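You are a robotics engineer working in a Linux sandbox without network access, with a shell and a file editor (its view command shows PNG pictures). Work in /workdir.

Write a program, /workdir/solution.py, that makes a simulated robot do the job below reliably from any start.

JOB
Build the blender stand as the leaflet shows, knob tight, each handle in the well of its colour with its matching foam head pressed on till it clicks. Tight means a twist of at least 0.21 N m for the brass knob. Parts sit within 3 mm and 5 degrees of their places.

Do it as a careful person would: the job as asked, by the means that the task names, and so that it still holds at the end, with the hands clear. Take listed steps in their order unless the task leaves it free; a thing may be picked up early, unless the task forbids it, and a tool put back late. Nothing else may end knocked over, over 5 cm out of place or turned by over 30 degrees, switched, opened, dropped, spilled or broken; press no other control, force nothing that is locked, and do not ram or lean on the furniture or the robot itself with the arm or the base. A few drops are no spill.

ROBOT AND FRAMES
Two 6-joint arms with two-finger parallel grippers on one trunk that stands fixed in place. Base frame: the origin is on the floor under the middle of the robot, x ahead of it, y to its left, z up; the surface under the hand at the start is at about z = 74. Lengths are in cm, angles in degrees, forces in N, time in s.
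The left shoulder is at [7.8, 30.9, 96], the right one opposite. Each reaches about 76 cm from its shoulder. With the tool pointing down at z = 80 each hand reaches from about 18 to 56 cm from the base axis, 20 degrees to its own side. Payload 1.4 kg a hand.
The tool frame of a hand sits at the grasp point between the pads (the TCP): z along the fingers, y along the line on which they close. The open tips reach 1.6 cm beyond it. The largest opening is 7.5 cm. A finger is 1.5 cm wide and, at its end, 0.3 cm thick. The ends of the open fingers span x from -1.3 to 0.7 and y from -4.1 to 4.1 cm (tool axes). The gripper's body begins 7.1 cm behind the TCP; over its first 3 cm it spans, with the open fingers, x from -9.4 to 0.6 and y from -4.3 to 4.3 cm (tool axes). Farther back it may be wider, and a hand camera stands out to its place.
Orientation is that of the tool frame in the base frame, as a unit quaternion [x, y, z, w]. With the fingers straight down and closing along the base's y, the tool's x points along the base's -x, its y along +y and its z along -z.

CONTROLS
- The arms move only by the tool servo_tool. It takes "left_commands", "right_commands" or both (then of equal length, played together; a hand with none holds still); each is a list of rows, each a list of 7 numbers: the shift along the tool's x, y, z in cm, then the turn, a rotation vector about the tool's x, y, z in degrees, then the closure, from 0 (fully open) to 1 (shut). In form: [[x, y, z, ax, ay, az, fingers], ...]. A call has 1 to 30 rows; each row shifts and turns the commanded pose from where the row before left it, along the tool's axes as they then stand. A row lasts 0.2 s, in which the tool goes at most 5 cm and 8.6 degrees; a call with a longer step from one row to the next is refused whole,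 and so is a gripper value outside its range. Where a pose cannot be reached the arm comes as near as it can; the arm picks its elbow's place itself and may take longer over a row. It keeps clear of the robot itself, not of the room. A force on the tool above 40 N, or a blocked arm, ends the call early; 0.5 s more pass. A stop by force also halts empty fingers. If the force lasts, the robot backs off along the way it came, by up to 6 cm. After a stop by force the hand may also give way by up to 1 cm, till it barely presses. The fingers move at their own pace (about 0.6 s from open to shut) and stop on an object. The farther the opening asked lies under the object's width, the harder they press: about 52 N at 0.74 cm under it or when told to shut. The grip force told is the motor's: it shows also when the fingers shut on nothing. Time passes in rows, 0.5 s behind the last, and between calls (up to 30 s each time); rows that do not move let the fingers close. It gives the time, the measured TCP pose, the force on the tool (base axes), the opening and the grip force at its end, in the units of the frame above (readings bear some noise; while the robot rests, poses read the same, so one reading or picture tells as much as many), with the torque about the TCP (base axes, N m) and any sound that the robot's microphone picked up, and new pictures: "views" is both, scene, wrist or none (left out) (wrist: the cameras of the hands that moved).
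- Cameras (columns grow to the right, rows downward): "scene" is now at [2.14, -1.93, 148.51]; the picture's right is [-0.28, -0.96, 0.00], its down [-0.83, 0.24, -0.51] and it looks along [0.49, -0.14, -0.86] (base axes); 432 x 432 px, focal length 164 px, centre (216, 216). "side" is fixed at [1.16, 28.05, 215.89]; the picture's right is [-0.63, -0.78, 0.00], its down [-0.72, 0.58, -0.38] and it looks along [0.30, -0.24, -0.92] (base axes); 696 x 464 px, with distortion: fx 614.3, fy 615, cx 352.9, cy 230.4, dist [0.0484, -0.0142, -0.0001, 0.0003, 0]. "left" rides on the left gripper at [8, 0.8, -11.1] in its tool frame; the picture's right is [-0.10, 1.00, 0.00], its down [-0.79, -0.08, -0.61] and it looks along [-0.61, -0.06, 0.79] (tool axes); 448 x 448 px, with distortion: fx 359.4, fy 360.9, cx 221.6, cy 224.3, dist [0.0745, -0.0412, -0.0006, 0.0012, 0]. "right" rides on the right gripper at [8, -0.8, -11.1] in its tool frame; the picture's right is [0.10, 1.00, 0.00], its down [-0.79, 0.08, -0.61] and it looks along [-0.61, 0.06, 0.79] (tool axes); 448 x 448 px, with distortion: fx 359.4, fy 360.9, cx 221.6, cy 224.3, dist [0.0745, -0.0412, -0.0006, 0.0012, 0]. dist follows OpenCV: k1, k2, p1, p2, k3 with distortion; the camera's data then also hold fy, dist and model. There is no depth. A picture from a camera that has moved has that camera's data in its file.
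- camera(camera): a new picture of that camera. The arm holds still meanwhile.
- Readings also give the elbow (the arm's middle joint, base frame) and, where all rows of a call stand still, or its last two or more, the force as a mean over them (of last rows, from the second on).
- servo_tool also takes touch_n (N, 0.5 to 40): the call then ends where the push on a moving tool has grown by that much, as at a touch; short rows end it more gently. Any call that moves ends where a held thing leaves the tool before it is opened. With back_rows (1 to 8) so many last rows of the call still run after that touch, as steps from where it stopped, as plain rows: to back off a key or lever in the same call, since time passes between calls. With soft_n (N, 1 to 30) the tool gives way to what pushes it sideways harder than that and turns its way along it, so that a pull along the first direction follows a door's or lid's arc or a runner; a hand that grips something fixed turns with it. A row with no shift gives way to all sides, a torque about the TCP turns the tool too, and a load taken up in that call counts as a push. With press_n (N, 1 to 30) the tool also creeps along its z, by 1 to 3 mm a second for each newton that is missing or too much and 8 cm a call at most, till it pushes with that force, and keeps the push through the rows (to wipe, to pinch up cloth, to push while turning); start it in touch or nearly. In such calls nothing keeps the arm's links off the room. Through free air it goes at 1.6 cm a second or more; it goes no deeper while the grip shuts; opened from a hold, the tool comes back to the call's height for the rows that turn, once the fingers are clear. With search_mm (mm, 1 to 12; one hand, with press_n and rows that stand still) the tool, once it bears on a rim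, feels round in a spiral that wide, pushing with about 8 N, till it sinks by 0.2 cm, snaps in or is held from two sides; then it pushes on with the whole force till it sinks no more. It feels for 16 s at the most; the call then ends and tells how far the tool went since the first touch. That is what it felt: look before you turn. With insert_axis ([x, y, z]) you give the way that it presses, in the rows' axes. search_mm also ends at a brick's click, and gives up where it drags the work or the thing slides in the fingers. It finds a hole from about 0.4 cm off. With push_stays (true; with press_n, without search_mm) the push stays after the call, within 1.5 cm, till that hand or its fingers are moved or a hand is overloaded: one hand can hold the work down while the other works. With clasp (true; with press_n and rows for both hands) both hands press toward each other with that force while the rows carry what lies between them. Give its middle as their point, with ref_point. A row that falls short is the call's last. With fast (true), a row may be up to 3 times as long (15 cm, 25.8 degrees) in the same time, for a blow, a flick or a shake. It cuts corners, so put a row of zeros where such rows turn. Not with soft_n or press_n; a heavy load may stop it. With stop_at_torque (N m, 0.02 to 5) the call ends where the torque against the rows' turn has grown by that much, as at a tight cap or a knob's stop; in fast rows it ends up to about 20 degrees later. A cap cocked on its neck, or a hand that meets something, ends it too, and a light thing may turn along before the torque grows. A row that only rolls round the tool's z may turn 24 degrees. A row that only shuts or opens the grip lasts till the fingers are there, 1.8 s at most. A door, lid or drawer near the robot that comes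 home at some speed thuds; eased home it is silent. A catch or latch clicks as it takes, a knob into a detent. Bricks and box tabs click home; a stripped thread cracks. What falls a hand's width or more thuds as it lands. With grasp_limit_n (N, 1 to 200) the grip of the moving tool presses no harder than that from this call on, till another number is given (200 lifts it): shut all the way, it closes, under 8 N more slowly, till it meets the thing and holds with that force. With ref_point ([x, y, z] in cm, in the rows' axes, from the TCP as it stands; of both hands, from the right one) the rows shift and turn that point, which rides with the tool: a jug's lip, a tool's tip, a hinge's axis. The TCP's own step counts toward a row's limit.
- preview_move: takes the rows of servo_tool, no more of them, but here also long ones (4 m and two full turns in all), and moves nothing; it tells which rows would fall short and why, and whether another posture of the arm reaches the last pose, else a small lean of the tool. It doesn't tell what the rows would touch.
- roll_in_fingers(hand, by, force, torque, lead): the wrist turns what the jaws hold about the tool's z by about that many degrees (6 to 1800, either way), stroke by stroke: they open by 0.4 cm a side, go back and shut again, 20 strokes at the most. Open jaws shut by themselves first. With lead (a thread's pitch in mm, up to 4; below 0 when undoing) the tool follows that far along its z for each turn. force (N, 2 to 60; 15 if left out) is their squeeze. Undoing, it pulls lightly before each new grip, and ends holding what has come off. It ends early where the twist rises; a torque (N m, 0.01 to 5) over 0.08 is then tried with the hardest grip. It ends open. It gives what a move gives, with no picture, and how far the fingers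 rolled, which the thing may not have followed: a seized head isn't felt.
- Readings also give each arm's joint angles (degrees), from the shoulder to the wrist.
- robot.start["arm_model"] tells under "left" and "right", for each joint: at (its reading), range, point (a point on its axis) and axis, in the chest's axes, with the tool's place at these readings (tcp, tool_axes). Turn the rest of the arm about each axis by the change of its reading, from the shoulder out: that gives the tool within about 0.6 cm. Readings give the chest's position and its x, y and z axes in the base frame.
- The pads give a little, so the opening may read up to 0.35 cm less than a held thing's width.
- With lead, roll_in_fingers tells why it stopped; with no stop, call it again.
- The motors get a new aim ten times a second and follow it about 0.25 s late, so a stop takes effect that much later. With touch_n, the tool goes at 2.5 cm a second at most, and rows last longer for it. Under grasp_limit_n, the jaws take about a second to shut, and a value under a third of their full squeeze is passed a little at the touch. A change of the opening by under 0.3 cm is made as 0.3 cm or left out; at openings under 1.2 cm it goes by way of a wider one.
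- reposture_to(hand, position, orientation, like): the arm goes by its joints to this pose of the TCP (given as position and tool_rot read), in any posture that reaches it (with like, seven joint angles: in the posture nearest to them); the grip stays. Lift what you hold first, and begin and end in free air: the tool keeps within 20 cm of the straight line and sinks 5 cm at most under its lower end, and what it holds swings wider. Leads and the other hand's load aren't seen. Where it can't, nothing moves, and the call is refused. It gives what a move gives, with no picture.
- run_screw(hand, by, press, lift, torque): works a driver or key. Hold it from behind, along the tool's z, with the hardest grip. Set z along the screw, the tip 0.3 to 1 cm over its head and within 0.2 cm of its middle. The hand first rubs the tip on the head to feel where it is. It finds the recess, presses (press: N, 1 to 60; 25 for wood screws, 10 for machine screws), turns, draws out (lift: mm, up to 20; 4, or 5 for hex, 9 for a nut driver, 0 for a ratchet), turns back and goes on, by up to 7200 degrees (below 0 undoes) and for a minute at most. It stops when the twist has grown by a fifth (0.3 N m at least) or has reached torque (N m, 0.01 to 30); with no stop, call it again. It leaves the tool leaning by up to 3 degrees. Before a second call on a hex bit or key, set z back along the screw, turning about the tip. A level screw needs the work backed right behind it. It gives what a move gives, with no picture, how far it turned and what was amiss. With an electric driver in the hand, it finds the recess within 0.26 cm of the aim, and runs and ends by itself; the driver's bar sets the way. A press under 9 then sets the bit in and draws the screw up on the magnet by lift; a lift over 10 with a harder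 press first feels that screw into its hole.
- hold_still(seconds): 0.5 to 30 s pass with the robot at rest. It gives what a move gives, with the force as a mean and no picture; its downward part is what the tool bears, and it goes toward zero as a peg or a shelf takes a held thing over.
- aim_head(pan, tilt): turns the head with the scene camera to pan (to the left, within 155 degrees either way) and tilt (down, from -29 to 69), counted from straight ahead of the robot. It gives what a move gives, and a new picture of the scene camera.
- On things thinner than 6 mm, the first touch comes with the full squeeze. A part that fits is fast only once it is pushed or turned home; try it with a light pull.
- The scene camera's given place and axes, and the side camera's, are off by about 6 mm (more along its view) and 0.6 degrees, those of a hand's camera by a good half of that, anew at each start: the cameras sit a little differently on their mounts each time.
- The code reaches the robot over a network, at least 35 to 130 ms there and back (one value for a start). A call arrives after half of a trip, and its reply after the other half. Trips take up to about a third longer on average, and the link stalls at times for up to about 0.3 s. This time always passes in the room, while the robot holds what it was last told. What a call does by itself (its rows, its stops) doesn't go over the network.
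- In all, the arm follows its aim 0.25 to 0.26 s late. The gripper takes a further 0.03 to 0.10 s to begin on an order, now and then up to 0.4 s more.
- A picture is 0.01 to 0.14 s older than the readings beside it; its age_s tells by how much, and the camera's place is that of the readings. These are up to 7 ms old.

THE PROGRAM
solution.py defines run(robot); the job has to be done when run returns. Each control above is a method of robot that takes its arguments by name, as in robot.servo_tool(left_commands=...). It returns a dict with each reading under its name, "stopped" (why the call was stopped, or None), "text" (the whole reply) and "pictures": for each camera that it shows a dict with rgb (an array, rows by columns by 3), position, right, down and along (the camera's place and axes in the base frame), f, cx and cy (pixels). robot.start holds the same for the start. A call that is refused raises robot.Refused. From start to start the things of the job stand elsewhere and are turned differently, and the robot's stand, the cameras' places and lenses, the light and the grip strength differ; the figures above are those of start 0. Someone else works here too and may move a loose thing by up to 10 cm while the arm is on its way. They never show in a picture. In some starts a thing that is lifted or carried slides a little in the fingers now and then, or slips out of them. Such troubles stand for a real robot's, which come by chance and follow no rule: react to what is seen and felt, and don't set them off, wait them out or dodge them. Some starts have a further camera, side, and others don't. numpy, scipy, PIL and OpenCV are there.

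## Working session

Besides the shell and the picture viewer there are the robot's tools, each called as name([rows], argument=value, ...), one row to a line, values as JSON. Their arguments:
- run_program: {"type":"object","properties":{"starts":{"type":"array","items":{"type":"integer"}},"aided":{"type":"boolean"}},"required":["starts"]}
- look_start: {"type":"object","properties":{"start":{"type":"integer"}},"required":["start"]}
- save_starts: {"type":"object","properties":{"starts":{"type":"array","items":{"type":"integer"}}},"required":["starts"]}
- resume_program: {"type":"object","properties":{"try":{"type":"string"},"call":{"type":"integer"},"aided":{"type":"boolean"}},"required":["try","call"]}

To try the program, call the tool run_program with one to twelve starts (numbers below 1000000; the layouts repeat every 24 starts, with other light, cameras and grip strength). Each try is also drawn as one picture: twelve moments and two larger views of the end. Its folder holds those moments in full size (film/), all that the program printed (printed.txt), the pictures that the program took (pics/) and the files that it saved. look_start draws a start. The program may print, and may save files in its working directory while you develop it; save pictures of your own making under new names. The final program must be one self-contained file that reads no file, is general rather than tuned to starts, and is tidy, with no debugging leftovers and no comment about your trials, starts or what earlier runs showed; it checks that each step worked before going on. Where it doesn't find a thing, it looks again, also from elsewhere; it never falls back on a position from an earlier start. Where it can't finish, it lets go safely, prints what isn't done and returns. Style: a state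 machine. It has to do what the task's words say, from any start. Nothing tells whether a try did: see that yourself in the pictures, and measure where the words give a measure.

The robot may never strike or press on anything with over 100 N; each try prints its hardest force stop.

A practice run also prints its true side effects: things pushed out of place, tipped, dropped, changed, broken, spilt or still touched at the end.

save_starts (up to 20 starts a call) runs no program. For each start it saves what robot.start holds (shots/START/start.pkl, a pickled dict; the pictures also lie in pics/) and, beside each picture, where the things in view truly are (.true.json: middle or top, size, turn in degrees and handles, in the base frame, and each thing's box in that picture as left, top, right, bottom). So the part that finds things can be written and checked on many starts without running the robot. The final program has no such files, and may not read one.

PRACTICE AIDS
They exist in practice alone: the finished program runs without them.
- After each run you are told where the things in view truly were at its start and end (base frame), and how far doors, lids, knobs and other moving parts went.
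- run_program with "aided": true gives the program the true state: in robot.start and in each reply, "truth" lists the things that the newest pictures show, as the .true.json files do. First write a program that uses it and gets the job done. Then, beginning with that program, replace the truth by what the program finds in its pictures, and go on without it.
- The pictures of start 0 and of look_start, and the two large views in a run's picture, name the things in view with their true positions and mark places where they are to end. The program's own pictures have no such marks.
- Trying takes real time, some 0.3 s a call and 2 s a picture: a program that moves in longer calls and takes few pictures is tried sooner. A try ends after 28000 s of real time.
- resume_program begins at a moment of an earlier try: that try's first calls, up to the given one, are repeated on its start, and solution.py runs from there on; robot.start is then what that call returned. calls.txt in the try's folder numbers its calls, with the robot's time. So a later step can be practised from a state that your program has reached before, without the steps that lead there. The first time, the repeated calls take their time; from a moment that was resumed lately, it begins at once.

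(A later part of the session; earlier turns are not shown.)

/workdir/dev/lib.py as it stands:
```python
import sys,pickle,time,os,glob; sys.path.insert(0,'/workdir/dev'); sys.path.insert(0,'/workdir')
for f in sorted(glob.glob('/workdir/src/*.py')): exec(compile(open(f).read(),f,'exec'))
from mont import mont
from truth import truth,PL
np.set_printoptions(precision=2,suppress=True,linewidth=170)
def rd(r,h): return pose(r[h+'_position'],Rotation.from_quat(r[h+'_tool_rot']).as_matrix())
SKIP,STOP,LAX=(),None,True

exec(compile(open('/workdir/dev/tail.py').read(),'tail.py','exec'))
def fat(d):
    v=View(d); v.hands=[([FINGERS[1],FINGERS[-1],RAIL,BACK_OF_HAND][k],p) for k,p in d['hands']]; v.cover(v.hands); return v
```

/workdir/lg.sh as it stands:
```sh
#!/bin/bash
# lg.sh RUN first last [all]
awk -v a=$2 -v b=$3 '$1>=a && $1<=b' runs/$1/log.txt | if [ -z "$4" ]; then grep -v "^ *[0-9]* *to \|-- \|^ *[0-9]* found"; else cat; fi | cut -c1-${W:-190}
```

```bash
cd /workdir && W=190 ./lg.sh 016_start0 900 1260 | cut -c1-200 | head -230
```

```text
 900 inspect teal head [37.99 -41.65 74.85] slope 21.11 yaw -0.26 share 1.00 81 like 0.89 [21.11 22.85 21.21] [1.89 1.88 1.89]
 900 pick right cost 0.15 angles [-29.13 27.96 124.63 11.49 -11.58 20.94] tilt 19.60
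 903 hover [0.10 0.07 -0.01] share 1.00 52
 907 grasp: miss [0.92 -0.41 0.11 0.08 0.99 0.12] gap 2.57 of 2.79 force [1.38 -0.94 3.90] moved [0.05 0.04 0.01 -0.10 -0.05 -0.05]
 909 held [0.40 0.38 -0.15 6.02 1.04 -0.36] share 0.94 44 gap 2.57
 909 put True [52.35 -6.58 83.68] slope 0.00 angles [27.67 40.31 79.80 28.73 1.29 -4.58] tilt 31.18
 910 observer -77.81 [-20.49 20.49 7.76]
 914   handle [-0.11 -0.10 0.18 -0.38 0.25 -75.11] 0.86 54
 914   sight: change [-0.00 -0.03 -0.09 1.00 -1.42 0.62] share 0.86 54 at [-0.12 -0.05 1.88 0.87 -1.52 0.55] [0.10 0.10]
 917   handle [-0.10 -0.10 0.16 -0.32 0.09 -75.11] 0.96 54
 917   sight: change [0.00 -0.00 0.03 0.49 -0.16 0.72] share 0.85 53 at [-0.09 0.01 1.40 0.30 -0.23 0.97] [0.10 0.10]
 924   handle [-0.08 -0.09 0.14 -1.72 1.09 -75.10] 0.85 35
 924   sight: change [-0.01 -0.01 0.11 0.35 0.97 0.41] share 0.90 53 at [0.01 -0.05 0.52 -0.35 0.61 0.20] [0.10 0.10]
 925    press 4 [-0.07 -0.06 0.39 -0.29 0.59 0.16] F [-0.47 -0.33 8.27] T [-0.08 0.08 0.04] gap 2.54 rise 0.53
 926    TEXT None [heard: snap]
 926    press 8 [-0.09 0.05 0.11 -0.41 0.94 0.17] F [0.71 -0.54 9.15] T [-0.03 0.04 0.05] gap 2.54 rise 0.26
 927    press 12 [-0.13 -0.02 0.03 -0.34 0.78 -0.06] F [2.05 1.39 13.05] T [-0.07 -0.07 0.03] gap 2.54 rise 0.28
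 928    press 16 [-0.13 0.04 -0.11 -0.17 0.93 0.01] F [-1.16 -0.49 16.08] T [-0.04 -0.07 -0.03] gap 2.54 rise 0.20
 929    press 20 [-0.31 0.10 -0.19 0.26 1.26 -0.05] F [-2.48 -0.88 18.53] T [0.02 -0.19 0.01] gap 2.54 rise 0.17
 930    press 25 [-0.37 0.29 -0.43 0.54 1.41 0.07] F [-1.84 -0.75 21.37] T [0.08 -0.19 0.02] gap 2.54 rise -0.01
 931    press 30 [-0.48 0.39 -0.61 0.72 1.54 0.09] F [-2.18 -0.68 23.98] T [0.11 -0.22 0.01] gap 2.54 rise -0.13
 933   handle [-0.07 -0.10 0.13 -2.05 0.49 -75.11] 0.90 36
 933   sight: change [0.10 0.03 -0.09 -1.99 -1.37 0.14] share 0.90 56 at [0.01 -0.05 0.14 -2.55 -0.91 0.12] [0.10 0.10]
 936 check teal head [-0.13 -0.03 0.28] slope 2.03 yaw -15.36 share 1.00 79 sz 0.03 [0.10 4.00]
 941 inspect green head [52.16 -20.36 74.82] slope 0.00 yaw 0.00 share 1.00 75 like 0.93 [0.00 0.00 0.00] [1.91 1.91 1.93]
 941 pick right cost 0.26 angles [11.80 50.84 80.13 34.04 0.47 1.74] tilt 15.00
 944 hover [0.11 -0.06 0.06] share 0.96 46
 948 grasp: miss [0.12 0.10 0.02 -0.26 -0.07 -0.19] gap 2.67 of 2.79 force [-7.27 -0.74 3.08] moved [0.01 0.01 0.02 -0.03 0.02 0.01]
 950 held [-0.15 -0.06 0.08 0.66 -2.43 0.10] share 0.84 32 gap 2.67
 950 put True [50.57 -10.98 83.68] slope 0.00 angles [23.68 51.25 58.15 59.76 -6.09 -30.94] tilt 12.42
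 951 observer -58.01 [-32.50 0.00 5.73]
 952 PRINT Trouble: the left arm fell short.
 953 PRINT Trouble: the right arm fell short.
 954 put False [36.67 -21.91 74.80] slope 0.00 angles [14.91 26.49 124.46 16.64 0.39 -0.17] tilt 12.42
 972 inspect blue head [27.03 -10.51 75.30] slope 8.32 yaw 0.54 share 0.50 38 like 0.45 [5.94 8.32 0.00 36.39 35.93 141.16 180.00] [0.94 0.95 0.89 0.90 0.91 0.38 0.33]
 978 seek 0.83 [27.17 -10.52 74.95] 0.00
 982 inspect blue head [27.15 -10.49 75.29] slope 10.64 yaw -0.58 share 0.50 38 like 0.46 [0.00 10.64 5.30 21.69 35.40 142.43 180.00] [0.92 0.96 0.95 0.93 0.91 0.38 0.19]
1012 seek 0.81 [27.39 -10.43 74.85] 0.00
1016 inspect blue head [27.06 -10.41 75.24] slope 9.48 yaw -0.18 share 0.50 38 like 0.46 [0.00 9.48 0.66 34.62 36.09 137.29 180.00] [0.93 0.96 0.94 0.91 0.90 0.37 0.33]
1016 seek 0.72 [51.66 -0.57 75.92] 0.00
1020 inspect blue head [51.65 -0.51 75.52] slope 4.41 yaw -0.10 share 1.00 6 like 0.68 [2.29 5.60 4.41 64.32 116.86 135.08 180.00] [1.65 1.61 1.68 0.85 0.79 0.99 0.73]
1020 PRINT Trouble: no way to take the blue head.
1024 inspect blue head [51.27 -1.41 77.88] slope 43.73 yaw -9.74 share 1.00 21 like 0.67 [4.41 6.94 12.23 43.73 29.07 125.89 180.00] [0.36 1.49 1.53 1.67 1.47 0.66 0.57]
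1024 PRINT Trouble: no way to take the blue head.
1028 inspect blue head [51.61 -0.53 75.64] slope 5.77 yaw -0.04 share 1.00 8 like 0.69 [44.11 27.00 5.77 76.31 100.78 126.59 174.57] [1.15 1.55 1.69 0.00 0.82 0.73 1.01]
1028 PRINT Trouble: no way to take the blue head.
1033 inspect yellow head [24.29 11.42 74.88] slope 24.64 yaw -0.46 share 0.96 76 like 0.88 [24.33 24.64 24.48] [1.83 1.85 1.83]
1033 pick right cost 2.48 angles [57.67 58.67 68.44 56.36 -9.77 68.65] tilt 10.36
1037 hover [0.09 -0.18 0.03] share 0.98 40
1041 grasp: miss [-0.00 -0.07 0.03 0.03 0.14 -0.11] gap 2.78 of 2.79 force [-4.78 -6.51 2.88] moved [-0.02 0.07 0.04 0.02 0.13 0.03]
1043 held [0.09 0.17 0.34 0.21 0.52 0.05] share 1.00 40 gap 2.78
1043 put True [46.20 -12.83 83.68] slope 0.00 angles [6.04 55.64 65.01 72.27 -32.21 67.05] tilt 34.45
1044 observer -120.27 [-23.44 9.71 9.23]
1049   handle [-0.02 0.04 0.25 0.15 -0.97 -35.31] 0.95 20
1049   sight: change [0.19 0.23 -0.06 1.37 -7.51 0.45] share 0.83 52 at [0.39 0.49 1.99 1.67 -7.41 0.52] [0.10 0.10]
1053   handle [-0.03 0.04 0.25 -0.02 -1.56 -35.31] 0.95 19
1053   sight: change [-0.24 0.04 0.11 2.83 -2.24 0.39] share 0.94 64 at [-0.13 0.17 1.33 3.04 -2.16 0.27] [0.10 0.10]
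1061   handle [-0.01 0.05 0.18 -0.60 -0.82 -35.30] 0.90 19
1061   sight: change [0.12 0.05 0.17 1.97 1.47 0.26] share 0.88 60 at [-0.28 0.07 0.90 2.36 4.24 -0.94] [0.10 0.10]
1062    press 4 [-0.33 0.11 0.75 2.45 4.53 -1.10] F [7.59 -2.46 9.37] T [-0.05 0.02 -0.01] gap 2.70 rise 0.91
1063    press 8 [-0.32 0.06 0.69 2.85 4.41 -1.20] F [7.89 -2.08 11.20] T [-0.07 0.04 0.02] gap 2.70 rise 0.89
1064    press 12 [-0.25 0.15 0.60 2.69 4.21 -1.04] F [-2.75 -1.15 13.48] T [0.02 -0.06 -0.03] gap 2.70 rise 0.85
1065    press 16 [-0.29 0.15 0.50 2.63 4.29 -1.07] F [-0.73 -1.75 16.24] T [0.12 -0.01 -0.05] gap 2.70 rise 0.81
1066    press 20 [-0.31 0.15 0.44 2.64 4.31 -1.02] F [5.30 -2.20 19.33] T [-0.12 0.01 0.05] gap 2.70 rise 0.82
1067    press 25 [-0.29 0.10 0.32 2.73 4.10 -1.04] F [3.86 -1.80 23.00] T [-0.06 0.00 0.07] gap 2.70 rise 0.78
1068    press 30 [-0.29 0.09 0.25 2.64 4.14 -1.04] F [3.09 -2.06 26.02] T [0.06 0.04 0.03] gap 2.67 rise 0.78
1070   handle [-0.01 0.04 0.18 -0.63 -0.99 -35.30] 0.89 17
1070   sight: change [0.05 0.04 0.08 -2.36 -6.85 1.10] share 0.96 67 at [-0.35 0.17 0.84 0.21 -2.59 0.21] [0.10 0.10]
1073 check yellow head [-0.07 0.25 1.02] slope 1.33 yaw 34.77 share 0.94 65 sz 0.02 [0.10 0.10]
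1076 check yellow head [-0.39 0.66 0.43] slope 0.43 yaw 35.13 share 0.52 15 sz 0.07 [0.10]
1079 check yellow head [-0.58 -0.22 0.42] slope 0.38 yaw 34.74 share 0.57 17 sz 0.08 [0.10]
1079 PRINT Trouble: the yellow head isn't in its place.
1084 inspect yellow head [45.48 -12.47 84.41] slope 18.86 yaw -1.96 share 0.48 36 like 0.82 [18.86 35.89 21.81 44.01 90.00 135.00 180.00] [1.30 0.51 0.43 0.62 0.10 0.20 0.17]
1090 seek 0.82 [45.92 -14.69 76.09] 0.00
1094 inspect yellow head [46.00 -14.64 75.51] slope 15.64 yaw -0.53 share 0.53 8 like 0.71 [2.65 15.64 7.87 33.71 111.38 130.09 180.00] [1.21 1.24 1.17 0.70 0.95 0.30 0.69]
1094 PRINT Trouble: no way to take the yellow head.
1098 inspect yellow head [45.92 -15.48 75.63] slope 40.63 yaw -9.25 share 0.70 19 like 0.82 [20.45 23.60 39.16 40.63 66.21 133.20 176.12] [1.39 1.38 1.52 1.52 1.18 0.66 0.84]
1098 PRINT Trouble: no way to take the yellow head.
1102 inspect purple head [27.87 -3.92 75.22] slope 10.47 yaw 0.15 share 0.97 73 like 0.90 [10.49 11.18 10.47] [1.88 1.86 1.88]
1102 pick left cost 0.01 angles [-59.12 37.59 103.99 22.96 -3.63 2.24] tilt 15.88
1106 hover [-0.00 0.36 0.00] share 0.77 36
1110 grasp: miss [0.13 -0.02 -0.03 -0.00 0.19 -0.09] gap 2.59 of 2.79 force [-2.52 3.52 4.45] moved [0.03 0.04 0.05 -0.01 0.05 0.04]
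1112 held [-0.03 0.06 -0.03 -6.44 -1.97 0.19] share 0.92 34 gap 2.59
1112 put True [46.09 -0.43 83.68] slope 0.00 angles [-38.12 49.76 61.37 51.61 -7.12 -16.87] tilt 18.63
1113 observer 53.07 [-25.10 -14.49 7.76]
1119   handle [0.02 -0.06 0.15 -0.23 -0.41 -24.82] 0.79 34
1119   slid? [-0.00 -0.31 -0.25 -4.58 -1.61 0.61] 0.67 35 was 0.68 36
1119   slid? [-0.00 -0.30 -0.22 -5.44 -2.48 0.92] 0.66 35 was 0.68 36
1119   sight: change [-0.00 -0.33 -0.25 -5.40 -1.44 0.33] share 0.68 36 at [0.02 -0.26 1.71 -5.31 -1.12 0.36] [0.10 0.10]
1122   handle [0.03 -0.06 0.16 -0.19 0.00 -24.82] 0.83 29
1122   sight: change [0.02 -0.09 0.11 -2.75 -1.39 0.07] share 0.83 43 at [0.03 -0.06 1.54 -2.99 -1.21 -0.00] [0.10 0.10]
1130   handle [0.04 -0.06 0.11 -0.20 0.67 -24.81] 0.81 21
1130   sight: change [0.03 -0.01 0.05 -0.74 0.06 -0.15] share 0.80 41 at [0.03 -0.08 0.48 -1.21 0.02 -0.31] [0.10 0.10]
1131    TEXT None [heard: snap]
1131    press 4 [0.02 -0.12 0.25 -1.19 -0.08 -0.34] F [-3.72 2.64 5.92] T [-0.03 -0.09 0.01] gap 2.59 rise 0.34
1132    press 8 [0.02 -0.11 0.17 -1.02 -0.11 -0.38] F [-1.29 0.69 9.63] T [0.03 -0.04 0.01] gap 2.59 rise 0.34
1133    press 12 [0.03 -0.13 0.09 -0.94 -0.13 -0.38] F [-6.59 5.06 11.24] T [-0.01 -0.06 0.02] gap 2.59 rise 0.30
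1134    press 16 [0.13 -0.08 -0.01 -0.84 -0.21 -0.27] F [-0.41 0.27 16.12] T [0.05 -0.13 -0.01] gap 2.59 rise 0.31
1135    press 20 [0.16 -0.07 -0.10 -0.69 -0.11 -0.24] F [-3.58 2.47 17.64] T [0.07 -0.16 0.05] gap 2.59 rise 0.25
1136    press 25 [0.15 -0.03 -0.14 -0.74 -0.12 -0.25] F [-4.24 2.46 20.49] T [0.05 -0.13 -0.01] gap 2.59 rise 0.27
1137    press 30 [0.05 0.07 -0.34 -0.21 -0.03 -0.32] F [-1.04 0.32 24.55] T [0.16 -0.13 0.01] gap 2.59 rise 0.15
1139   handle [0.05 -0.06 0.14 -0.80 1.87 -24.81] 0.91 21
1139   sight: change [-0.02 -0.04 -0.03 -1.52 -1.10 -0.42] share 0.80 43 at [-0.05 -0.06 0.19 -2.61 -1.33 -0.68] [0.10 0.10]
1140 PRINT Trouble: the left arm can't follow a straight line.
1145 inspect purple head [46.02 -0.30 84.25] slope 7.37 yaw -0.02 share 0.90 73 like 0.90 [7.37 10.11 0.00 46.26 90.00 135.00 180.00] [1.80 0.89 0.03 0.88 0.15 0.37 0.20]
1145 pick right cost 0.04 angles [34.48 44.33 70.18 45.46 -7.78 -8.64] tilt 21.43
1148 hover [0.06 -0.19 -0.02] share 0.98 47
1152 grasp: miss [0.11 -0.00 0.13 -0.16 0.05 -0.13] gap 2.62 of 2.79 force [-1.69 -0.56 3.08] moved [-0.04 -0.02 0.10 -0.23 -0.25 0.03]
1152 observer -51.95 [-28.98 0.00 7.76]
1154   handle [0.03 -0.03 0.10 -1.11 0.22 -24.83] 0.95 38
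1154   sight: change [0.09 0.16 -0.30 -1.93 -2.45 0.03] share 0.77 41 at [0.04 0.08 0.19 5.51 -3.83 0.01] [0.10 0.10]
1155   handle [0.03 -0.02 0.11 -1.00 0.22 -24.83] 0.95 36
1155   sight: change [-0.02 -0.01 -0.00 -0.27 0.05 -0.00] share 0.79 42 at [0.03 0.08 0.18 5.26 -3.81 -0.00] [0.10 0.10]
1158   handle [0.04 -0.05 0.13 -1.74 0.96 -24.82] 0.89 33
1158   sight: change [0.19 -0.05 0.10 2.88 -2.86 -0.54] share 0.86 43 at [0.06 0.10 0.18 3.52 -2.94 -0.31] [0.10 0.10]
1159    press 4 [0.06 0.04 0.11 3.53 -2.99 -0.39] F [3.68 2.45 12.71] T [-0.01 0.03 0.07] gap 2.62 rise 0.35
1160    press 8 [0.03 0.09 0.04 3.38 -2.94 -0.30] F [-0.56 -0.49 13.71] T [0.13 -0.03 0.06] gap 2.62 rise 0.30
1161    press 12 [0.02 -0.01 -0.01 3.26 -2.74 -0.47] F [0.68 0.23 18.11] T [0.04 -0.03 0.06] gap 2.62 rise 0.34
1162    press 16 [0.05 0.01 -0.07 3.13 -2.63 -0.40] F [-2.34 -1.95 19.36] T [0.14 -0.12 0.03] gap 2.62 rise 0.31
1163    press 20 [0.00 0.03 -0.12 3.00 -2.64 -0.27] F [-3.23 -2.67 21.97] T [0.17 -0.13 0.04] gap 2.62 rise 0.32
1164    press 25 [-0.11 -0.15 -0.34 2.77 -2.33 -0.37] F [-2.18 -1.42 25.08] T [0.16 -0.19 0.02] gap 2.62 rise 0.17
1165    press 30 [-0.21 -0.10 -0.46 2.64 -2.10 -0.32] F [-2.85 -2.15 25.96] T [0.17 -0.15 0.07] gap 2.62 rise 0.06
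1167   handle [0.03 -0.08 0.14 -1.87 0.72 -24.83] 0.97 38
1167   sight: change [0.01 -0.00 0.00 0.96 -0.48 0.07] share 0.86 43 at [0.09 0.11 0.18 4.25 -3.47 -0.28] [0.10 0.10]
1170 check purple head [0.02 -0.06 0.24] slope 2.20 yaw -0.48 share 0.89 67 sz 0.02 [0.10 0.10]
1175 inspect orange head [25.54 -32.48 75.11] slope 8.01 yaw 0.06 share 0.97 75 like 0.91 [8.01 8.91 8.45] [1.89 1.87 1.87]
1175 pick left cost 0.31 angles [-72.35 72.06 47.21 17.74 1.60 2.24] tilt 43.01
1180 hover [0.21 -0.06 0.11] share 0.90 47
1184 grasp: miss [0.64 -0.12 0.06 -0.05 0.58 -0.30] gap 2.59 of 2.79 force [-3.48 9.74 2.26] moved [-0.05 -0.02 0.05 0.11 -0.17 0.00]
1186 held [0.00 0.20 0.07 2.00 1.78 -0.12] share 0.89 39 gap 2.59
1186 put True [41.80 -11.05 83.68] slope 0.00 angles [-49.22 41.07 82.28 18.50 -0.68 1.16] tilt 38.15
1187 observer 66.44 [-27.99 -7.50 7.76]
1191   handle [0.05 -0.12 0.21 -1.14 -0.94 -14.91] 0.91 78
1191   sight: change [-0.10 0.07 0.02 0.86 0.05 0.17] share 0.88 51 at [-0.18 0.12 1.94 0.77 0.20 0.32] [0.10 0.10]
1195   handle [0.05 -0.13 0.21 -1.28 -1.26 -14.91] 0.89 71
1195   sight: change [-0.01 0.02 -0.03 -0.08 0.44 -0.30] share 0.93 55 at [-0.05 0.08 1.20 -0.36 0.48 -0.39] [0.10 0.10]
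1201   handle [0.05 -0.03 0.22 0.49 0.23 -14.91] 0.93 65
1201   sight: change [0.19 0.04 0.16 1.04 -0.29 -0.19] share 0.91 52 at [0.22 0.05 0.79 0.56 -0.62 -0.11] [0.10 0.10]
1202    press 4 [0.23 0.06 0.69 0.45 -0.61 -0.08] F [-0.74 1.01 13.00] T [0.16 0.13 -0.01] gap 2.59 rise 0.93
1203    press 8 [0.14 0.05 0.60 0.38 -0.67 -0.23] F [-0.83 1.38 15.86] T [0.15 0.14 0.05] gap 2.59 rise 0.90
1204    press 12 [0.17 0.11 0.48 0.66 -0.62 -0.18] F [-5.10 5.95 17.70] T [0.07 0.04 0.03] gap 2.59 rise 0.82
1205    press 16 [0.16 0.15 0.35 0.70 -0.60 -0.19] F [-2.64 3.31 22.28] T [0.18 0.11 0.03] gap 2.59 rise 0.79
1206    press 20 [0.23 0.31 0.10 1.28 -0.39 -0.15] F [-4.58 5.04 23.86] T [0.09 0.05 0.04] gap 2.59 rise 0.58
1207    press 25 [0.10 0.50 -0.25 1.82 -0.24 -0.23] F [-2.98 3.40 24.32] T [0.03 -0.01 0.02] gap 2.59 rise 0.24
1208    press 30 [-0.01 0.61 -0.59 2.31 -0.10 -0.30] F [-1.54 1.95 25.69] T [-0.02 -0.05 0.00] gap 2.59 rise -0.07
1210   handle [0.06 0.04 0.21 1.73 0.71 -14.91] 0.92 72
1210   sight: change [-0.02 0.04 0.02 1.01 0.62 -0.49] share 0.93 52 at [0.23 -0.02 0.77 1.04 -0.26 -0.55] [0.10 0.10]
1213 check orange head [0.15 0.20 1.01] slope 1.82 yaw 24.63 share 0.89 71 sz 0.01 [0.10 0.10]
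1216 check orange head [0.05 0.05 1.13] slope 0.67 yaw 25.21 share 1.00 29 sz 0.07 [0.10]
1219 check orange head [0.31 -0.01 0.87] slope 1.09 yaw 24.99 share 1.00 29 sz 0.07 [0.10]
1219 PRINT Trouble: the orange head isn't in its place.
1224 inspect orange head [42.11 -11.00 84.82] slope 7.78 yaw -0.20 share 0.97 73 like 0.83 [7.78 51.94 41.51 46.20 60.51 135.00 176.02] [1.80 0.55 0.71 0.74 0.80 0.35 0.07]
1224 pick right cost 0.00 angles [26.70 18.42 111.24 22.96 -1.68 2.52] tilt 27.43
1227 hover [-0.05 -0.02 -0.02] share 0.94 47
1231 grasp: miss [0.14 -0.05 0.04 -0.20 0.03 0.01] gap 2.62 of 2.79 force [2.12 0.89 3.07] moved [-0.06 0.02 0.02 0.01 -0.28 0.05]
1231 observer -52.30 [-26.77 11.09 7.76]
1233   handle [0.08 0.01 0.22 -1.06 -0.31 -14.92] 0.84 70
1233   sight: change [0.06 0.21 -0.08 -1.55 1.11 0.29] share 0.86 43 at [0.33 0.13 0.85 4.01 -4.54 0.54] [0.10 0.10]
1234   handle [0.08 0.01 0.24 -1.03 -0.40 -14.92] 0.84 71
1234   sight: change [-0.01 -0.01 0.01 -0.40 -0.02 -0.27] share 0.92 46 at [0.33 0.12 0.84 3.64 -4.58 0.26] [0.10 0.10]
1237   handle [0.08 -0.04 0.25 -1.28 0.27 -14.91] 0.80 61
1237   sight: change [0.03 -0.08 0.07 -1.69 2.02 -0.54] share 0.89 42 at [0.43 0.19 0.76 -1.30 0.83 -0.76] [0.10 0.10]
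1238    press 4 [0.44 0.16 0.71 -1.33 0.81 -0.80] F [0.05 -0.30 10.47] T [0.02 -0.04 0.08] gap 2.62 rise 0.89
1239    press 8 [0.45 0.13 0.65 -1.36 0.73 -0.82] F [-2.74 -1.80 13.53] T [0.02 -0.07 0.05] gap 2.62 rise 0.90
1240    press 12 [0.48 0.08 0.52 -1.61 0.81 -0.88] F [-1.12 -0.64 15.42] T [-0.07 -0.05 0.03] gap 2.62 rise 0.81
1241    press 16 [0.39 -0.07 0.30 -1.79 1.22 -1.05] F [-2.37 -1.52 14.78] T [0.01 -0.19 0.07] gap 2.65 rise 0.58
1242    press 20 [0.25 -0.08 0.19 -1.87 1.47 -1.12] F [-1.38 -0.30 17.63] T [0.05 -0.26 0.06] gap 2.65 rise 0.53
1243    press 25 [0.13 -0.15 0.07 -1.97 1.63 -1.07] F [-1.65 -1.17 20.88] T [0.10 -0.27 0.02] gap 2.65 rise 0.49
1244    TEXT None [heard: snap]
1244    press 30 [-0.13 -0.30 -0.21 -2.52 2.40 -1.05] F [-1.46 -0.61 20.42] T [0.04 -0.29 0.02] gap 2.65 rise 0.19
1246   handle [0.07 -0.03 0.25 -0.84 0.86 -14.90] 0.95 63
1246   sight: change [0.09 -0.00 -0.04 3.00 -4.92 -0.55] share 0.92 45 at [0.11 0.04 0.15 0.90 -3.08 -1.58] [0.10 0.10]
1249 check orange head [-0.08 -0.02 0.33] slope 2.34 yaw -0.65 share 0.79 61 sz 0.02 [0.10 0.10]
1254 inspect pink head [29.12 -37.55 74.83] slope 0.00 yaw 0.00 share 0.89 66 like 0.91 [0.00 0.00 0.00] [1.80 1.80 1.80]
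1254 pick right cost 0.15 angles [-18.67 15.70 141.16 13.33 1.95 11.16] tilt 10.00
1257 hover [0.00 0.00 0.00] share 0.00 0
1257 PRINT Trouble: the pink head isn't where it was.
```

```bash
cd /workdir && grep -h "heard" runs/016_*/log.txt | sed 's/^ *[0-9]* *//' | sort | uniq -c | sort -rn | head -20; for r in 0 4 9 13 18 20; do echo "== $r"; awk '/put True/{put=$0} /sight: change/{last=$0} /handle \[/{h=$0} /press 4 /{split(last,a,"at "); split(h,b,"handle "); printf "%s  H %s  AT %s\n",$1,substr(b[2],1,32),substr(a[2],1,38)} /snap/{snap=1} /press [0-9]/{if(snap){print "        SNAP",$3,$4,$5,$6,$10,$11,$12,$13,"rise",$NF; snap=0}} /check .* head/{print "        ",$1,$2,$3,$5,$6,$7,$8,$9,$12,$13,$14}' runs/016_start$r/log.txt; done | cut -c1-130
```

```text
     21 TEXT None [heard: snap]
== 0
925  H [-0.08 -0.09 0.14 -1.72 1.09 -75  AT [0.01 -0.05 0.52 -0.35 0.61 0.20] [0.1
        SNAP 8 [-0.09 0.05 0.11 F [0.71 -0.54 9.15] rise 0.26
         935 -- check head       
         936 check teal [-0.13 -0.03 0.28] slope 2.03 share 1.00 79
1062  H [-0.01 0.05 0.18 -0.60 -0.82 -35  AT [-0.28 0.07 0.90 2.36 4.24 -0.94] [0.1
         1072 -- check head       
         1073 check yellow [-0.07 0.25 1.02] slope 1.33 share 0.94 65
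         1076 check yellow [-0.39 0.66 0.43] slope 0.43 share 0.52 15
         1079 check yellow [-0.58 -0.22 0.42] slope 0.38 share 0.57 17
1131  H [0.04 -0.06 0.11 -0.20 0.67 -24.  AT [0.03 -0.08 0.48 -1.21 0.02 -0.31] [0.
        SNAP 4 [0.02 -0.12 0.25 F [-3.72 2.64 5.92] rise 0.34
1159  H [0.04 -0.05 0.13 -1.74 0.96 -24.  AT [0.06 0.10 0.18 3.52 -2.94 -0.31] [0.1
         1169 -- check head       
         1170 check purple [0.02 -0.06 0.24] slope 2.20 share 0.89 67
1202  H [0.05 -0.03 0.22 0.49 0.23 -14.9  AT [0.22 0.05 0.79 0.56 -0.62 -0.11] [0.1
         1212 -- check head       
         1213 check orange [0.15 0.20 1.01] slope 1.82 share 0.89 71
         1216 check orange [0.05 0.05 1.13] slope 0.67 share 1.00 29
         1219 check orange [0.31 -0.01 0.87] slope 1.09 share 1.00 29
1238  H [0.08 -0.04 0.25 -1.28 0.27 -14.  AT [0.43 0.19 0.76 -1.30 0.83 -0.76] [0.1
        SNAP 30 [-0.13 -0.30 -0.21 F [-1.46 -0.61 20.42] rise 0.19
         1248 -- check head       
         1249 check orange [-0.08 -0.02 0.33] slope 2.34 share 0.79 61
1298  H [0.07 0.08 0.12 -0.04 -0.35 -29.  AT [0.04 -0.03 0.55 -0.66 0.80 -0.55] [0.
        SNAP 8 [0.06 -0.07 0.21 F [3.15 2.97 11.32] rise 0.42
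         1308 -- check head       
         1309 check pink [-0.10 -0.05 0.30] slope 1.77 share 0.84 63
1339  H [-0.03 0.06 0.15 0.67 0.48 -129.  AT [-0.12 0.52 0.96 4.38 3.21 -0.76] [0.1
        SNAP 12 [-0.17 0.60 0.50 F [-1.61 1.61 6.86] rise 0.61
         1349 -- check head       
         1350 check red [-0.06 0.06 0.27] slope 0.50 share 0.89 67
1380  H [0.06 -0.09 0.22 -0.20 0.34 -19.  AT [-0.06 -0.08 0.57 0.61 -3.03 0.26] [0.
        SNAP 8 [-0.34 -0.03 0.27 F [0.28 0.38 7.25] rise 0.39
         1390 -- check head       
         1391 check green [0.00 -0.05 0.27] slope 0.81 share 0.73 49
== 4
864  H [-0.05 -0.07 0.11 -2.66 -2.03 -1  AT [0.13 0.08 0.85 1.54 -1.49 -0.07] [0.1
        SNAP 25 [-0.14 -0.19 -0.26 F [-2.05 -1.01 19.16] rise 0.12
         874 -- check head       
         875 check teal [-0.05 0.07 0.22] slope 2.32 share 0.92 67
966  H [-0.13 0.16 0.11 1.54 2.54 0.03]  AT [0.12 -0.10 0.91 -1.76 0.42 0.36] [0.1
         976 -- check head       
         977 check blue [0.29 0.12 0.95] slope 1.99 share 0.86 62
         980 check blue [0.24 0.05 0.97] slope 0.95 share 0.96 23
         983 check blue [0.32 -0.00 0.86] slope 1.07 share 0.93 26
1012  H [0.03 -0.12 -0.09 -3.25 -0.40 -6  AT [-0.20 -0.08 1.10 -1.36 -0.36 0.19] [0
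         1022 -- check head       
         1023 check green [-0.07 -0.16 0.99] slope 2.47 share 0.84 63
         1026 check green [0.38 0.02 0.71] slope 1.15 share 0.86 25
         1029 check green [0.15 0.04 -0.44] slope 0.11 share 0.26 5
1048  H [0.03 -0.11 -0.11 -3.68 -0.13 -6  AT [0.23 0.24 1.05 1.96 -0.90 -0.35] [0.1
1099  H [0.02 0.08 0.16 -0.04 1.02 -9.72  AT [0.47 -0.22 0.80 -1.59 -2.87 -0.18] [0
         1109 -- check head       
         1110 check purple [0.13 0.12 0.19] slope 0.00 share 0.00 0
         1113 check purple [0.13 0.12 0.19] slope 0.00 share 0.00 0
         1116 check purple [0.13 0.12 0.19] slope 0.00 share 0.00 0
1165  H [0.17 0.04 0.19 -0.08 -1.18 -29.  AT [0.15 0.01 0.68 0.19 0.08 0.13] [0.10 
        SNAP 16 [0.15 0.02 0.19 F [-4.73 -1.64 12.08] rise 0.41
         1175 -- check head       
         1176 check yellow [-0.06 0.01 0.33] slope 1.77 share 0.79 62
1208  H [-0.02 0.04 0.23 -0.33 -1.45 -30  AT [-0.03 -0.03 0.41 -1.66 -0.88 -0.95] [
        SNAP 12 [-0.06 -0.05 0.02 F [-1.11 -0.22 8.74] rise 0.17
         1218 -- check head       
         1219 check pink [0.02 0.02 0.35] slope 1.69 share 0.87 66
1270  H [0.13 -0.09 0.21 -0.45 -0.65 -35  AT [0.01 -0.03 0.50 0.08 -0.38 -0.16] [0.
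        SNAP 8 [0.00 -0.01 0.11 F [-3.70 3.86 6.61] rise 0.21
         1280 -- check head       
         1281 check orange [-0.07 0.18 0.36] slope 2.18 share 0.93 68
         1284 check orange [-0.13 0.01 0.47] slope 0.68 share 0.93 27
         1287 check orange [0.08 0.07 0.25] slope 1.38 share 0.97 28
1308  H [0.05 -0.08 0.16 -0.70 1.64 -35.  AT [0.19 -0.03 0.11 -0.84 -0.08 0.52] [0.
         1318 -- check head       
         1319 check orange [-0.01 0.03 0.26] slope 1.26 share 0.81 63
1350  H [0.10 0.01 0.27 -1.84 -1.06 -49.  AT [-0.25 -0.06 0.41 -0.24 0.36 -0.56] [0
        SNAP 8 [-0.23 -0.05 0.00 F [-0.21 0.02 8.53] rise 0.15
         1360 -- check head       
         1361 check red [-0.06 -0.06 0.25] slope 0.64 share 0.87 68
1383  H [-0.17 0.11 0.17 1.36 1.82 0.02]  AT [0.75 -0.21 0.80 -1.64 -1.74 0.09] [0.
         1393 -- check head       
         1394 check blue [-0.16 0.31 -0.03] slope 0.36 share 0.05 4
         1397 check blue [-0.24 0.23 0.21] slope 0.00 share 0.00 0
         1400 check blue [-0.24 0.23 0.21] slope 0.00 share 0.00 0
1453  H [0.04 -0.11 0.19 -1.41 0.50 -69.  AT [-0.01 -0.00 0.44 0.59 0.90 0.16] [0.1
        SNAP 12 [-0.05 -0.01 0.01 F [-7.26 -2.18 6.30] rise 0.11
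         1463 -- check head       
         1464 check green [0.04 -0.04 0.29] slope 0.89 share 0.89 66
== 9
1088  H [0.24 -0.19 -0.06 -1.03 2.30 -40  AT [-0.17 0.11 0.82 0.66 0.57 -0.22] [0.1
        SNAP 8 [-0.29 0.17 0.32 F [-7.06 3.86 6.42] rise 0.42
         1098 -- check head       
         1099 check blue [0.11 -0.04 0.28] slope 2.32 share 0.73 58
1141  H [0.06 -0.00 -0.04 -1.96 1.29 -49  AT [-0.17 -0.17 0.88 -1.84 -1.29 0.36] [0
        SNAP 12 [-0.26 -0.23 0.24 F [-7.60 -4.43 8.22] rise 0.37
         1151 -- check head       
         1152 check green [-0.05 -0.03 0.27] slope 2.15 share 0.63 48
1185  H [0.43 0.26 0.18 1.57 0.46 14.40]  AT [0.17 -0.02 0.73 -1.25 -2.24 -0.11] [4
         1195 -- check head       
         1196 check purple [0.23 0.14 0.88] slope 2.66 share 0.66 49
         1199 check purple [0.43 -0.38 0.72] slope 1.06 share 0.90 26
         1202 check purple [0.55 0.07 0.72] slope 1.29 share 0.93 26
1221  H [0.42 0.26 0.09 0.54 1.04 14.38]  AT [0.35 -0.05 0.84 -1.60 1.06 0.43] [4.0
         1231 -- check head       
         1232 check purple [0.75 0.15 0.07] slope 0.00 share 0.00 0
         1235 check purple [0.75 0.15 0.07] slope 0.00 share 0.00 0
         1238 check purple [0.59 0.20 -0.56] slope 0.39 share 0.42 11
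1272  H [-0.03 -0.02 -0.09 -0.53 -1.05 -  AT [-0.28 -0.41 1.22 2.79 -2.77 0.33] [0.
1301  H [-0.09 0.09 0.18 1.40 -1.12 -19.  AT [0.69 0.35 0.86 0.93 -2.50 0.22] [0.10
         1311 -- check head       
         1312 check yellow [-0.09 0.12 0.18] slope 0.00 share 0.00 0
         1315 check yellow [-0.15 0.04 -0.51] slope 0.27 share 0.14 4
         1318 check yellow [-0.09 0.12 0.18] slope 0.00 share 0.00 0
1358  H [0.13 0.19 0.34 3.75 1.49 -20.21  AT [-0.86 1.32 -0.04 0.08 0.38 0.00] [4.0
         1368 -- check head       
         1369 check pink [0.15 -0.44 0.40] slope 0.00 share 0.00 0
         1372 check pink [0.15 -0.44 0.40] slope 0.00 share 0.00 0
         1375 check pink [-0.04 -0.33 0.06] slope 0.13 share 0.24 7
1425  H [0.08 0.21 0.19 0.64 -0.82 -39.9  AT [0.11 -0.08 0.47 -0.54 -0.72 0.12] [0.
        SNAP 8 [0.05 -0.07 0.10 F [-2.05 1.90 8.20] rise 0.23
         1435 -- check head       
         1436 check orange [-0.11 0.38 0.23] slope 1.64 share 0.67 50
1473  H [0.04 0.27 0.12 -0.07 2.48 -29.6  AT [0.00 1.10 0.94 -1.06 0.65 -0.26] [0.1
         1483 -- check head       
         1484 check red [0.15 0.12 0.31] slope 0.00 share 0.00 0
         1487 check red [0.15 0.12 0.31] slope 0.00 share 0.00 0
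         1490 check red [0.15 0.12 0.31] slope 0.00 share 0.00 0
1536  H [0.01 -0.19 0.06 -2.32 3.32 -69.  AT [0.12 0.00 0.84 0.34 -0.21 -0.40] [0.1
         1546 -- check head       
         1547 check teal [0.70 0.05 0.86] slope 0.86 share 0.81 54
         1550 check teal [0.98 0.23 0.77] slope 0.16 share 1.00 28
         1553 check teal [0.62 -0.00 0.88] slope 1.23 share 0.89 25
1582  H [0.02 -0.16 -0.06 -2.64 1.50 -69  AT [-0.23 -0.30 0.77 -1.01 -0.78 0.13] [0
== 13
846  H [0.08 0.02 0.12 -0.19 0.33 -39.7  AT [0.03 0.30 0.90 1.49 2.11 0.33] [0.10 
         856 -- check head       
         857 check teal [0.38 0.25 0.93] slope 1.17 share 0.92 70
         860 check teal [0.18 0.13 1.05] slope 0.45 share 0.96 24
         863 check teal [0.32 0.20 0.95] slope 1.06 share 0.90 26
882  H [0.10 -0.00 0.12 -0.11 1.24 -39.  AT [0.37 0.23 0.84 0.74 -0.39 0.28] [0.10
        SNAP 25 [-0.19 -0.01 -0.11 F [1.42 0.36 19.31] rise 0.27
         892 -- check head       
         893 check teal [-0.05 -0.02 0.24] slope 1.81 share 0.78 58
921  H [0.14 -0.02 0.01 -0.66 -0.42 -70  AT [-0.10 -0.01 0.72 -0.99 -0.95 0.17] [0
         931 -- check head       
         932 check green [-0.10 -0.19 0.62] slope 1.92 share 0.70 47
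         935 check green [0.11 -0.10 0.48] slope 0.52 share 0.67 20
         938 check green [-0.05 -0.19 0.57] slope 0.84 share 0.79 19
1004  H [0.13 0.02 0.16 -0.75 -0.47 -14.  AT [-0.09 -0.21 1.13 -0.67 0.58 -0.65] [0
         1014 -- check head       
         1015 check blue [0.16 0.08 0.17] slope 0.42 share 0.35 24
         1018 check blue [-0.15 0.67 0.82] slope 0.50 share 0.76 22
         1021 check blue [0.27 0.33 0.49] slope 0.20 share 0.67 20
1047  H [0.11 0.03 0.17 -0.19 -3.50 -14.  AT [-0.39 -0.07 -0.81 0.22 1.31 0.24] [0.
1086  H [-0.01 -0.00 0.15 -0.14 -1.54 -2  AT [0.07 0.17 0.68 -0.13 -0.98 0.74] [0.1
        SNAP 20 [0.21 0.20 0.12 F [-3.48 -0.82 11.94] rise 0.33
         1096 -- check head       
         1097 check yellow [-0.01 0.01 0.28] slope 1.40 share 0.77 55
1126  H [0.09 0.03 0.11 0.62 -1.18 -14.5  AT [0.04 0.07 0.31 -0.38 0.24 0.02] [0.10
        SNAP 4 [0.13 0.09 0.19 F [-1.12 -0.75 7.12] rise 0.30
         1136 -- check head       
         1137 check purple [-0.01 0.02 0.26] slope 0.92 share 0.82 58
1166  H [0.04 0.01 0.17 -0.47 -0.09 -50.  AT [0.12 -0.01 0.67 0.23 -0.18 -0.32] [0.
        SNAP 16 [0.23 -0.06 0.24 F [-3.42 -1.65 10.59] rise 0.43
         1176 -- check head       
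         1177 check orange [-0.04 0.03 0.27] slope 1.48 share 0.83 60
1205  H [0.04 0.17 0.22 1.00 -0.54 -19.9  AT [0.07 -0.08 0.64 0.72 -1.10 -0.27] [0.
        SNAP 12 [0.09 -0.19 0.22 F [0.11 -0.67 7.53] rise 0.34
         1215 -- check head       
         1216 check pink [-0.03 0.06 0.33] slope 1.53 share 0.90 65
1243  H [0.11 -0.06 0.20 -1.13 -0.47 -45  AT [-0.21 -0.25 0.78 -1.31 0.25 1.16] [0.
         1253 -- check head       
         1254 check red [-0.02 -0.30 0.71] slope 1.11 share 0.71 51
         1257 check red [0.13 -0.20 0.70] slope 0.35 share 0.72 21
         1260 check red [-0.03 -0.22 0.73] slope 0.04 share 0.66 19
1304  H [0.15 -0.02 0.20 0.02 -2.54 -45.  AT [0.02 0.08 0.18 0.20 0.21 -0.60] [0.10
        SNAP 4 [0.06 -0.00 0.11 F [-4.20 3.43 5.75] rise 0.20
         1315 -- check head       
         1316 check red [0.02 0.24 0.29] slope 1.98 share 0.69 51
1360  H [0.08 -0.00 0.12 -0.01 -0.16 -70  AT [0.23 -0.11 -0.51 1.57 -1.02 0.17] [0.
         1370 -- check head       
         1371 check green [0.38 0.11 0.28] slope 0.23 share 0.09 6
         1374 check green [0.23 0.11 0.12] slope 0.00 share 0.00 0
         1377 check green [0.23 0.11 0.12] slope 0.00 share 0.00 0
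1411  H [0.11 -0.01 0.22 2.68 -3.63 -15.  AT [-0.95 1.53 -2.47 5.24 5.42 0.08] [0.1
== 18
== 20
```

```bash
cd /workdir && for r in runs/015_* runs/016_*; do echo $r $(stat -c %y $r/solution.py | cut -c9-19) $(stat -c %y $r/log.txt | cut -c9-19) $(stat -c %y $r/film.png | cut -c9-19) calls $(wc -l < $r/calls.txt) pics $(ls $r/pics/*.png | wc -l) first $(stat -c %y $(ls $r/pics/*.png | head -1) | cut -c9-19) last $(stat -c %y $(ls $r/pics/*.png | sort -V | tail -1) | cut -c9-19) $(tail -1 $r/log.txt); done; ls -la --time-style=full-iso solution.py src | cut -c30-; head -5 runs/016_start0/calls.txt | cut -c1-200; cat dev/replay.py
```

```text
runs/015_start13 30 12:36:24 30 14:11:41 01 00:00:00 calls 1591 pics 214 first 01 00:00:00 last 01 00:00:00 1591 cpu 85.54 sim 2550.20
runs/015_start18 30 12:36:24 30 12:48:45 01 00:00:00 calls 271 pics 67 first 01 00:00:00 last 01 00:00:00 271 cpu 28.68 sim 445.00
runs/015_start20 30 12:36:36 30 13:13:09 01 00:00:00 calls 712 pics 79 first 01 00:00:00 last 01 00:00:00 712 cpu 36.38 sim 998.00
runs/015_start3 30 12:36:36 30 13:04:58 01 00:00:00 calls 543 pics 89 first 01 00:00:00 last 01 00:00:00 543 cpu 33.74 sim 820.10
runs/015_start7 30 12:36:24 30 12:45:26 01 00:00:00 calls 248 pics 67 first 01 00:00:00 last 01 00:00:00 248 cpu 27.84 sim 404.90
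runs/015_start9 30 12:36:24 30 12:42:55 01 00:00:00 calls 188 pics 62 first 01 00:00:00 last 01 00:00:00 188 cpu 28.91 sim 321.80
runs/016_start0 30 15:01:50 30 16:34:34 01 00:00:00 calls 1425 pics 359 first 01 00:00:00 last 01 00:00:00 1425 cpu 172.26 sim 2822.00
runs/016_start13 30 15:01:49 30 16:38:11 01 00:00:00 calls 1449 pics 367 first 01 00:00:00 last 01 00:00:00 1449 cpu 157.30 sim 2768.60
runs/016_start18 30 15:01:49 30 15:41:49 01 00:00:00 calls 691 pics 114 first 01 00:00:00 last 01 00:00:00 691 cpu 66.98 sim 1255.00
runs/016_start20 30 15:01:49 30 15:18:22 01 00:00:00 calls 477 pics 169 first 01 00:00:00 last 01 00:00:00 477 cpu 57.81 sim 893.50
runs/016_start4 30 15:02:02 30 16:34:34 01 00:00:00 calls 1498 pics 371 first 01 00:00:00 last 01 00:00:00 1498 cpu 161.76 sim 2819.80
runs/016_start9 30 15:02:01 30 16:48:25 01 00:00:00 calls 1675 pics 412 first 01 00:00:00 last 01 00:00:00 1675 cpu 305.84 sim 3255.00
63 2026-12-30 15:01:14.619120679 +0000 solution.py



96 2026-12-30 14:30:05.327043668 +0000 .
96 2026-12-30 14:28:36.904913959 +0000 ..
86 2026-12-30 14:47:02.919453776 +0000 a_geom.py
93 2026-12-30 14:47:02.919062396 +0000 b_view.py
88 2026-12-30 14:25:07.787018771 +0000 c_fit.py
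54 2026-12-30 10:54:25.592058185 +0000 d_hand.py
44 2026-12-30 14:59:37.274210182 +0000 e_parts.py
16 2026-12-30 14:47:02.920354997 +0000 f_bench.py
84 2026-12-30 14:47:02.919677586 +0000 g_find.py
61 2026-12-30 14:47:02.919237616 +0000 g_measure.py
75 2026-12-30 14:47:02.921584528 +0000 h_arm.py
56 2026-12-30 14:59:37.273731732 +0000 i_plan.py
02 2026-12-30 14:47:02.920246087 +0000 j_scout.py
34 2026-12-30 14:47:02.921477788 +0000 j_seat.py
29 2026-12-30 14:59:37.274526003 +0000 k_job.py
1 1.6 s servo_tool
2 4.1 s servo_tool
3 5.4 s aim_head
4 9.2 s servo_tool
5 10.1 s servo_tool
"""replay.py RUN [first last]: runs the current source on a recorded try; draws the fits of calls first..last into v/show.png"""
from lib import *
import lib
class End(BaseException): pass
class Replay:
    class Refused(Exception): pass
    def __init__(s,run,last=10**9):
        s.run=run; s.L=pickle.load(open(run+'/log.pkl','rb')); s.num=dict(zip([i for i,l in enumerate(s.L) if l[2]['pictures']],sorted({int(os.path.basename(f).split('_')[0]) for f in glob.glob(run+'/pics/*.png')}))); s.i=0; s.last=last; s.start=s.get(0)
    def get(s,i):
        r=dict(s.L[i][2]); r['pictures']={c:dict(p,rgb=cv2.imread('%s/pics/%03d_%s.png'%(s.run,s.num[i],c))[...,::-1].copy()) for c,p in r['pictures'].items()}
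        return r
    def __getattr__(s,name):
        def call(**kw):
            s.i+=1
            if s.i>=len(s.L) or s.i>s.last: raise End()
            n,k,_=s.L[s.i]
            if n!=name or set(k)!=set(kw): print('DIVERGED at',s.i); raise End()
            DEV['n']=s.i; return s.get(s.i)
        return call
def overlay(view,shape,place,others=(),half=3.2,size=330):
    c=apply(place,np.mean([p.middle for p in shape.pieces],0)); half=max(half,max(p.radius+np.linalg.norm(apply(place,p.middle)-c) for p in shape.pieces)*1.15)
    px=view.project(c); k=size/2/(half*view.focal[0]/np.linalg.norm(c-view.eye))
    M=np.array([[-k,0,size/2+k*px[0]],[0,-k,size/2+k*px[1]]])
    im=cv2.warpAffine(np.clip(view.rgb,0,255).astype(np.uint8)[...,::-1].copy(),M,(size,size),flags=cv2.INTER_CUBIC)
    for sh,pl,col in [(s,p,(0,255,255)) for s,p in others]+[(shape,place,(255,0,255))]:
        for pts,_,_,_ in sh.marks(view,pl,view.hands+[(s,p) for s,p in list(others)+[(shape,place)] if s is not sh]):
            for q in view.project(apply(pl,pts))@M[:,:2].T+M[:,2]: cv2.circle(im,tuple(np.rint(q).astype(int).tolist()),1,col,-1)
    return im
def replay(run,first=0,last=10**9,tags=None,quiet=False,out='/workdir/v/show.png',cols=5):
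    ims=[]
    def sh(tag,views,shape,place,others):
        if DEV['n']>=first and (tags is None or tag in tags):
            for v in views:
                im=overlay(v,shape,place,others); cv2.putText(im,'%d %s'%(DEV['n'],tag),(3,14),0,.5,(0,0,255),2); ims.append(im)
    DEV['show']=sh; job=Job(Replay(run,last)); DEV['job']=job
    g=vars(lib); old=g['log']; g['log']=lambda *a: old(*a) if DEV['n']>=first and not quiet else None
    try: job.run()
    except End: pass
    g['log']=old
    if ims: mont(ims[:30],cols,out)
    return job
if __name__=='__main__':
    a=sys.argv; replay('/workdir/runs/'+a[1],int(a[2]) if len(a)>2 else 0,int(a[3]) if len(a)>3 else 10**9,a[4].split(',') if len(a)>4 else None,quiet=True)
```

```bash
cd /workdir && W=170 ./lg.sh 016_start20 100 125; echo ...; W=200 ./lg.sh 016_start20 215 290 | tail -32
```

```text
 106 check spacer [0.01 0.01 0.01] slope 0.01 yaw -0.06 share 0.92 11 sz 0.03 [0.10 0.10]
 111 inspect disc [53.47 -21.80 74.70] slope 0.22 yaw -1.22 share 0.92 179 like 0.88 [0.21 0.22 0.22] [1.79 1.79 1.79]
 111 pick right cost 0.11 angles [8.22 41.73 98.80 10.59 -7.64 -13.60] tilt 29.79
 114 hover [-0.04 -0.11 -0.17] share 1.00 162
 118 grasp: miss [0.02 0.03 0.04 0.03 -0.19 0.01] gap 0.00 of 3.20 force [1.51 -0.32 1.96] moved [0.14 0.04 0.01 0.06 0.09 -0.02]
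 118 PRINT Trouble: the fingers missed the disc.
 123 inspect disc [52.96 -20.59 77.14] slope 27.44 yaw 3.24 share 0.07 16 like 0.49 [10.94 27.44 33.42] [0.27 0.56 0.53]
...
 218 check sleeve [0.09 0.03 0.05] slope 0.09 yaw 0.24 share 0.97 94 sz 0.01 [0.10 0.10]
 223 inspect knob [54.52 16.27 74.79] slope 0.00 yaw 0.00 share 0.88 157 like 0.95 [0.00 0.00 0.00] [1.83 1.83 1.83]
 223 pick left cost 0.35 angles [-14.37 55.41 71.20 37.94 12.87 38.88] tilt 20.00
 226 hover [0.03 0.16 -0.00] share 0.81 81
 230 grasp: miss [0.05 0.01 -0.15 0.18 -0.07 -0.18] gap 2.83 of 2.96 force [-3.25 0.51 2.13] moved [-0.03 0.05 -0.03 0.05 -0.16 -0.08]
 232 held [0.08 -0.01 -0.01 0.73 -0.43 0.02] share 0.95 82 gap 2.83
 232 put True [50.51 2.02 86.39] slope 0.00 angles [-31.97 51.80 51.58 56.17 0.39 -0.73] tilt 20.46
 233 observer 50.23 [-27.99 -7.50 7.76]
 238   slid? [-0.11 -0.33 -0.27 -1.32 -0.61 0.02] 0.66 82 was 0.63 79
 238   slid? [-0.13 -0.31 -0.25 -1.17 -0.55 0.05] 0.65 81 was 0.63 79
 238   sight: change [-0.11 -0.33 -0.27 -1.40 -0.66 0.13] share 0.63 79 at [-0.11 -0.31 2.25 -1.38 -0.52 0.25] [0.10 0.10]
 242   slid? [0.08 -0.03 -0.02 -0.03 -0.06 0.08] 0.62 79 was 0.66 83
 242   slid? [0.08 -0.03 -0.02 0.05 0.05 -0.02] 0.64 81 was 0.66 83
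 242   sight: change [0.09 -0.04 -0.03 -0.15 -0.12 0.46] share 0.66 83 at [0.08 -0.03 1.35 -0.12 0.01 0.52] [0.10 0.10]
 246   PECK 1
 255   turner 50.00 -40.00
 257   stroke 39.74 False T [0.03 -0.08 0.07] F [-10.34 5.27 -2.80] miss [-0.10 0.06 -0.12 -0.09 -0.01 0.03] gap 2.86
 262   stroke 128.75 False T [0.03 -0.13 0.12] F [-9.52 5.16 2.09] miss [-0.00 0.11 -0.38 -0.38 0.08 0.13] gap 2.48
 267   stroke 218.77 False T [0.00 -0.08 0.08] F [-11.74 4.93 -2.45] miss [0.15 -0.35 -0.08 1.00 0.10 -0.34] gap 3.25
 272    TEXT stopped in row 13 (left hand): the held thing left the tool; the commanded pose is now the measured one [stopped in row 13 (left hand): the held thing left the tool; the commanded pose is
 272 PRINT Trouble: the left arm was stopped (stopped in row 13 (left hand): the held thing left the tool; the commanded pose is now the measured one).
 279 seek 0.51 [61.49 -5.54 76.94] 121.53
 284 inspect knob [61.49 -5.54 76.94] slope 121.53 yaw -108.20 share 0.00 0 like 0.00 [121.53 121.53 0.00 45.00 90.00 135.00 180.00] [0.00 0.00 0.00 0.00 0.00 0.00 0.00]
 284 seek 0.49 [53.08 -4.46 81.75] 42.76
 288 inspect knob [52.54 -4.46 80.82] slope 12.00 yaw -0.03 share 0.14 26 like 0.05 [48.68 63.14 12.00 40.83 90.00 126.06 178.86] [0.04 0.05 0.19 0.08 0.07 0.19 0.12]
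```

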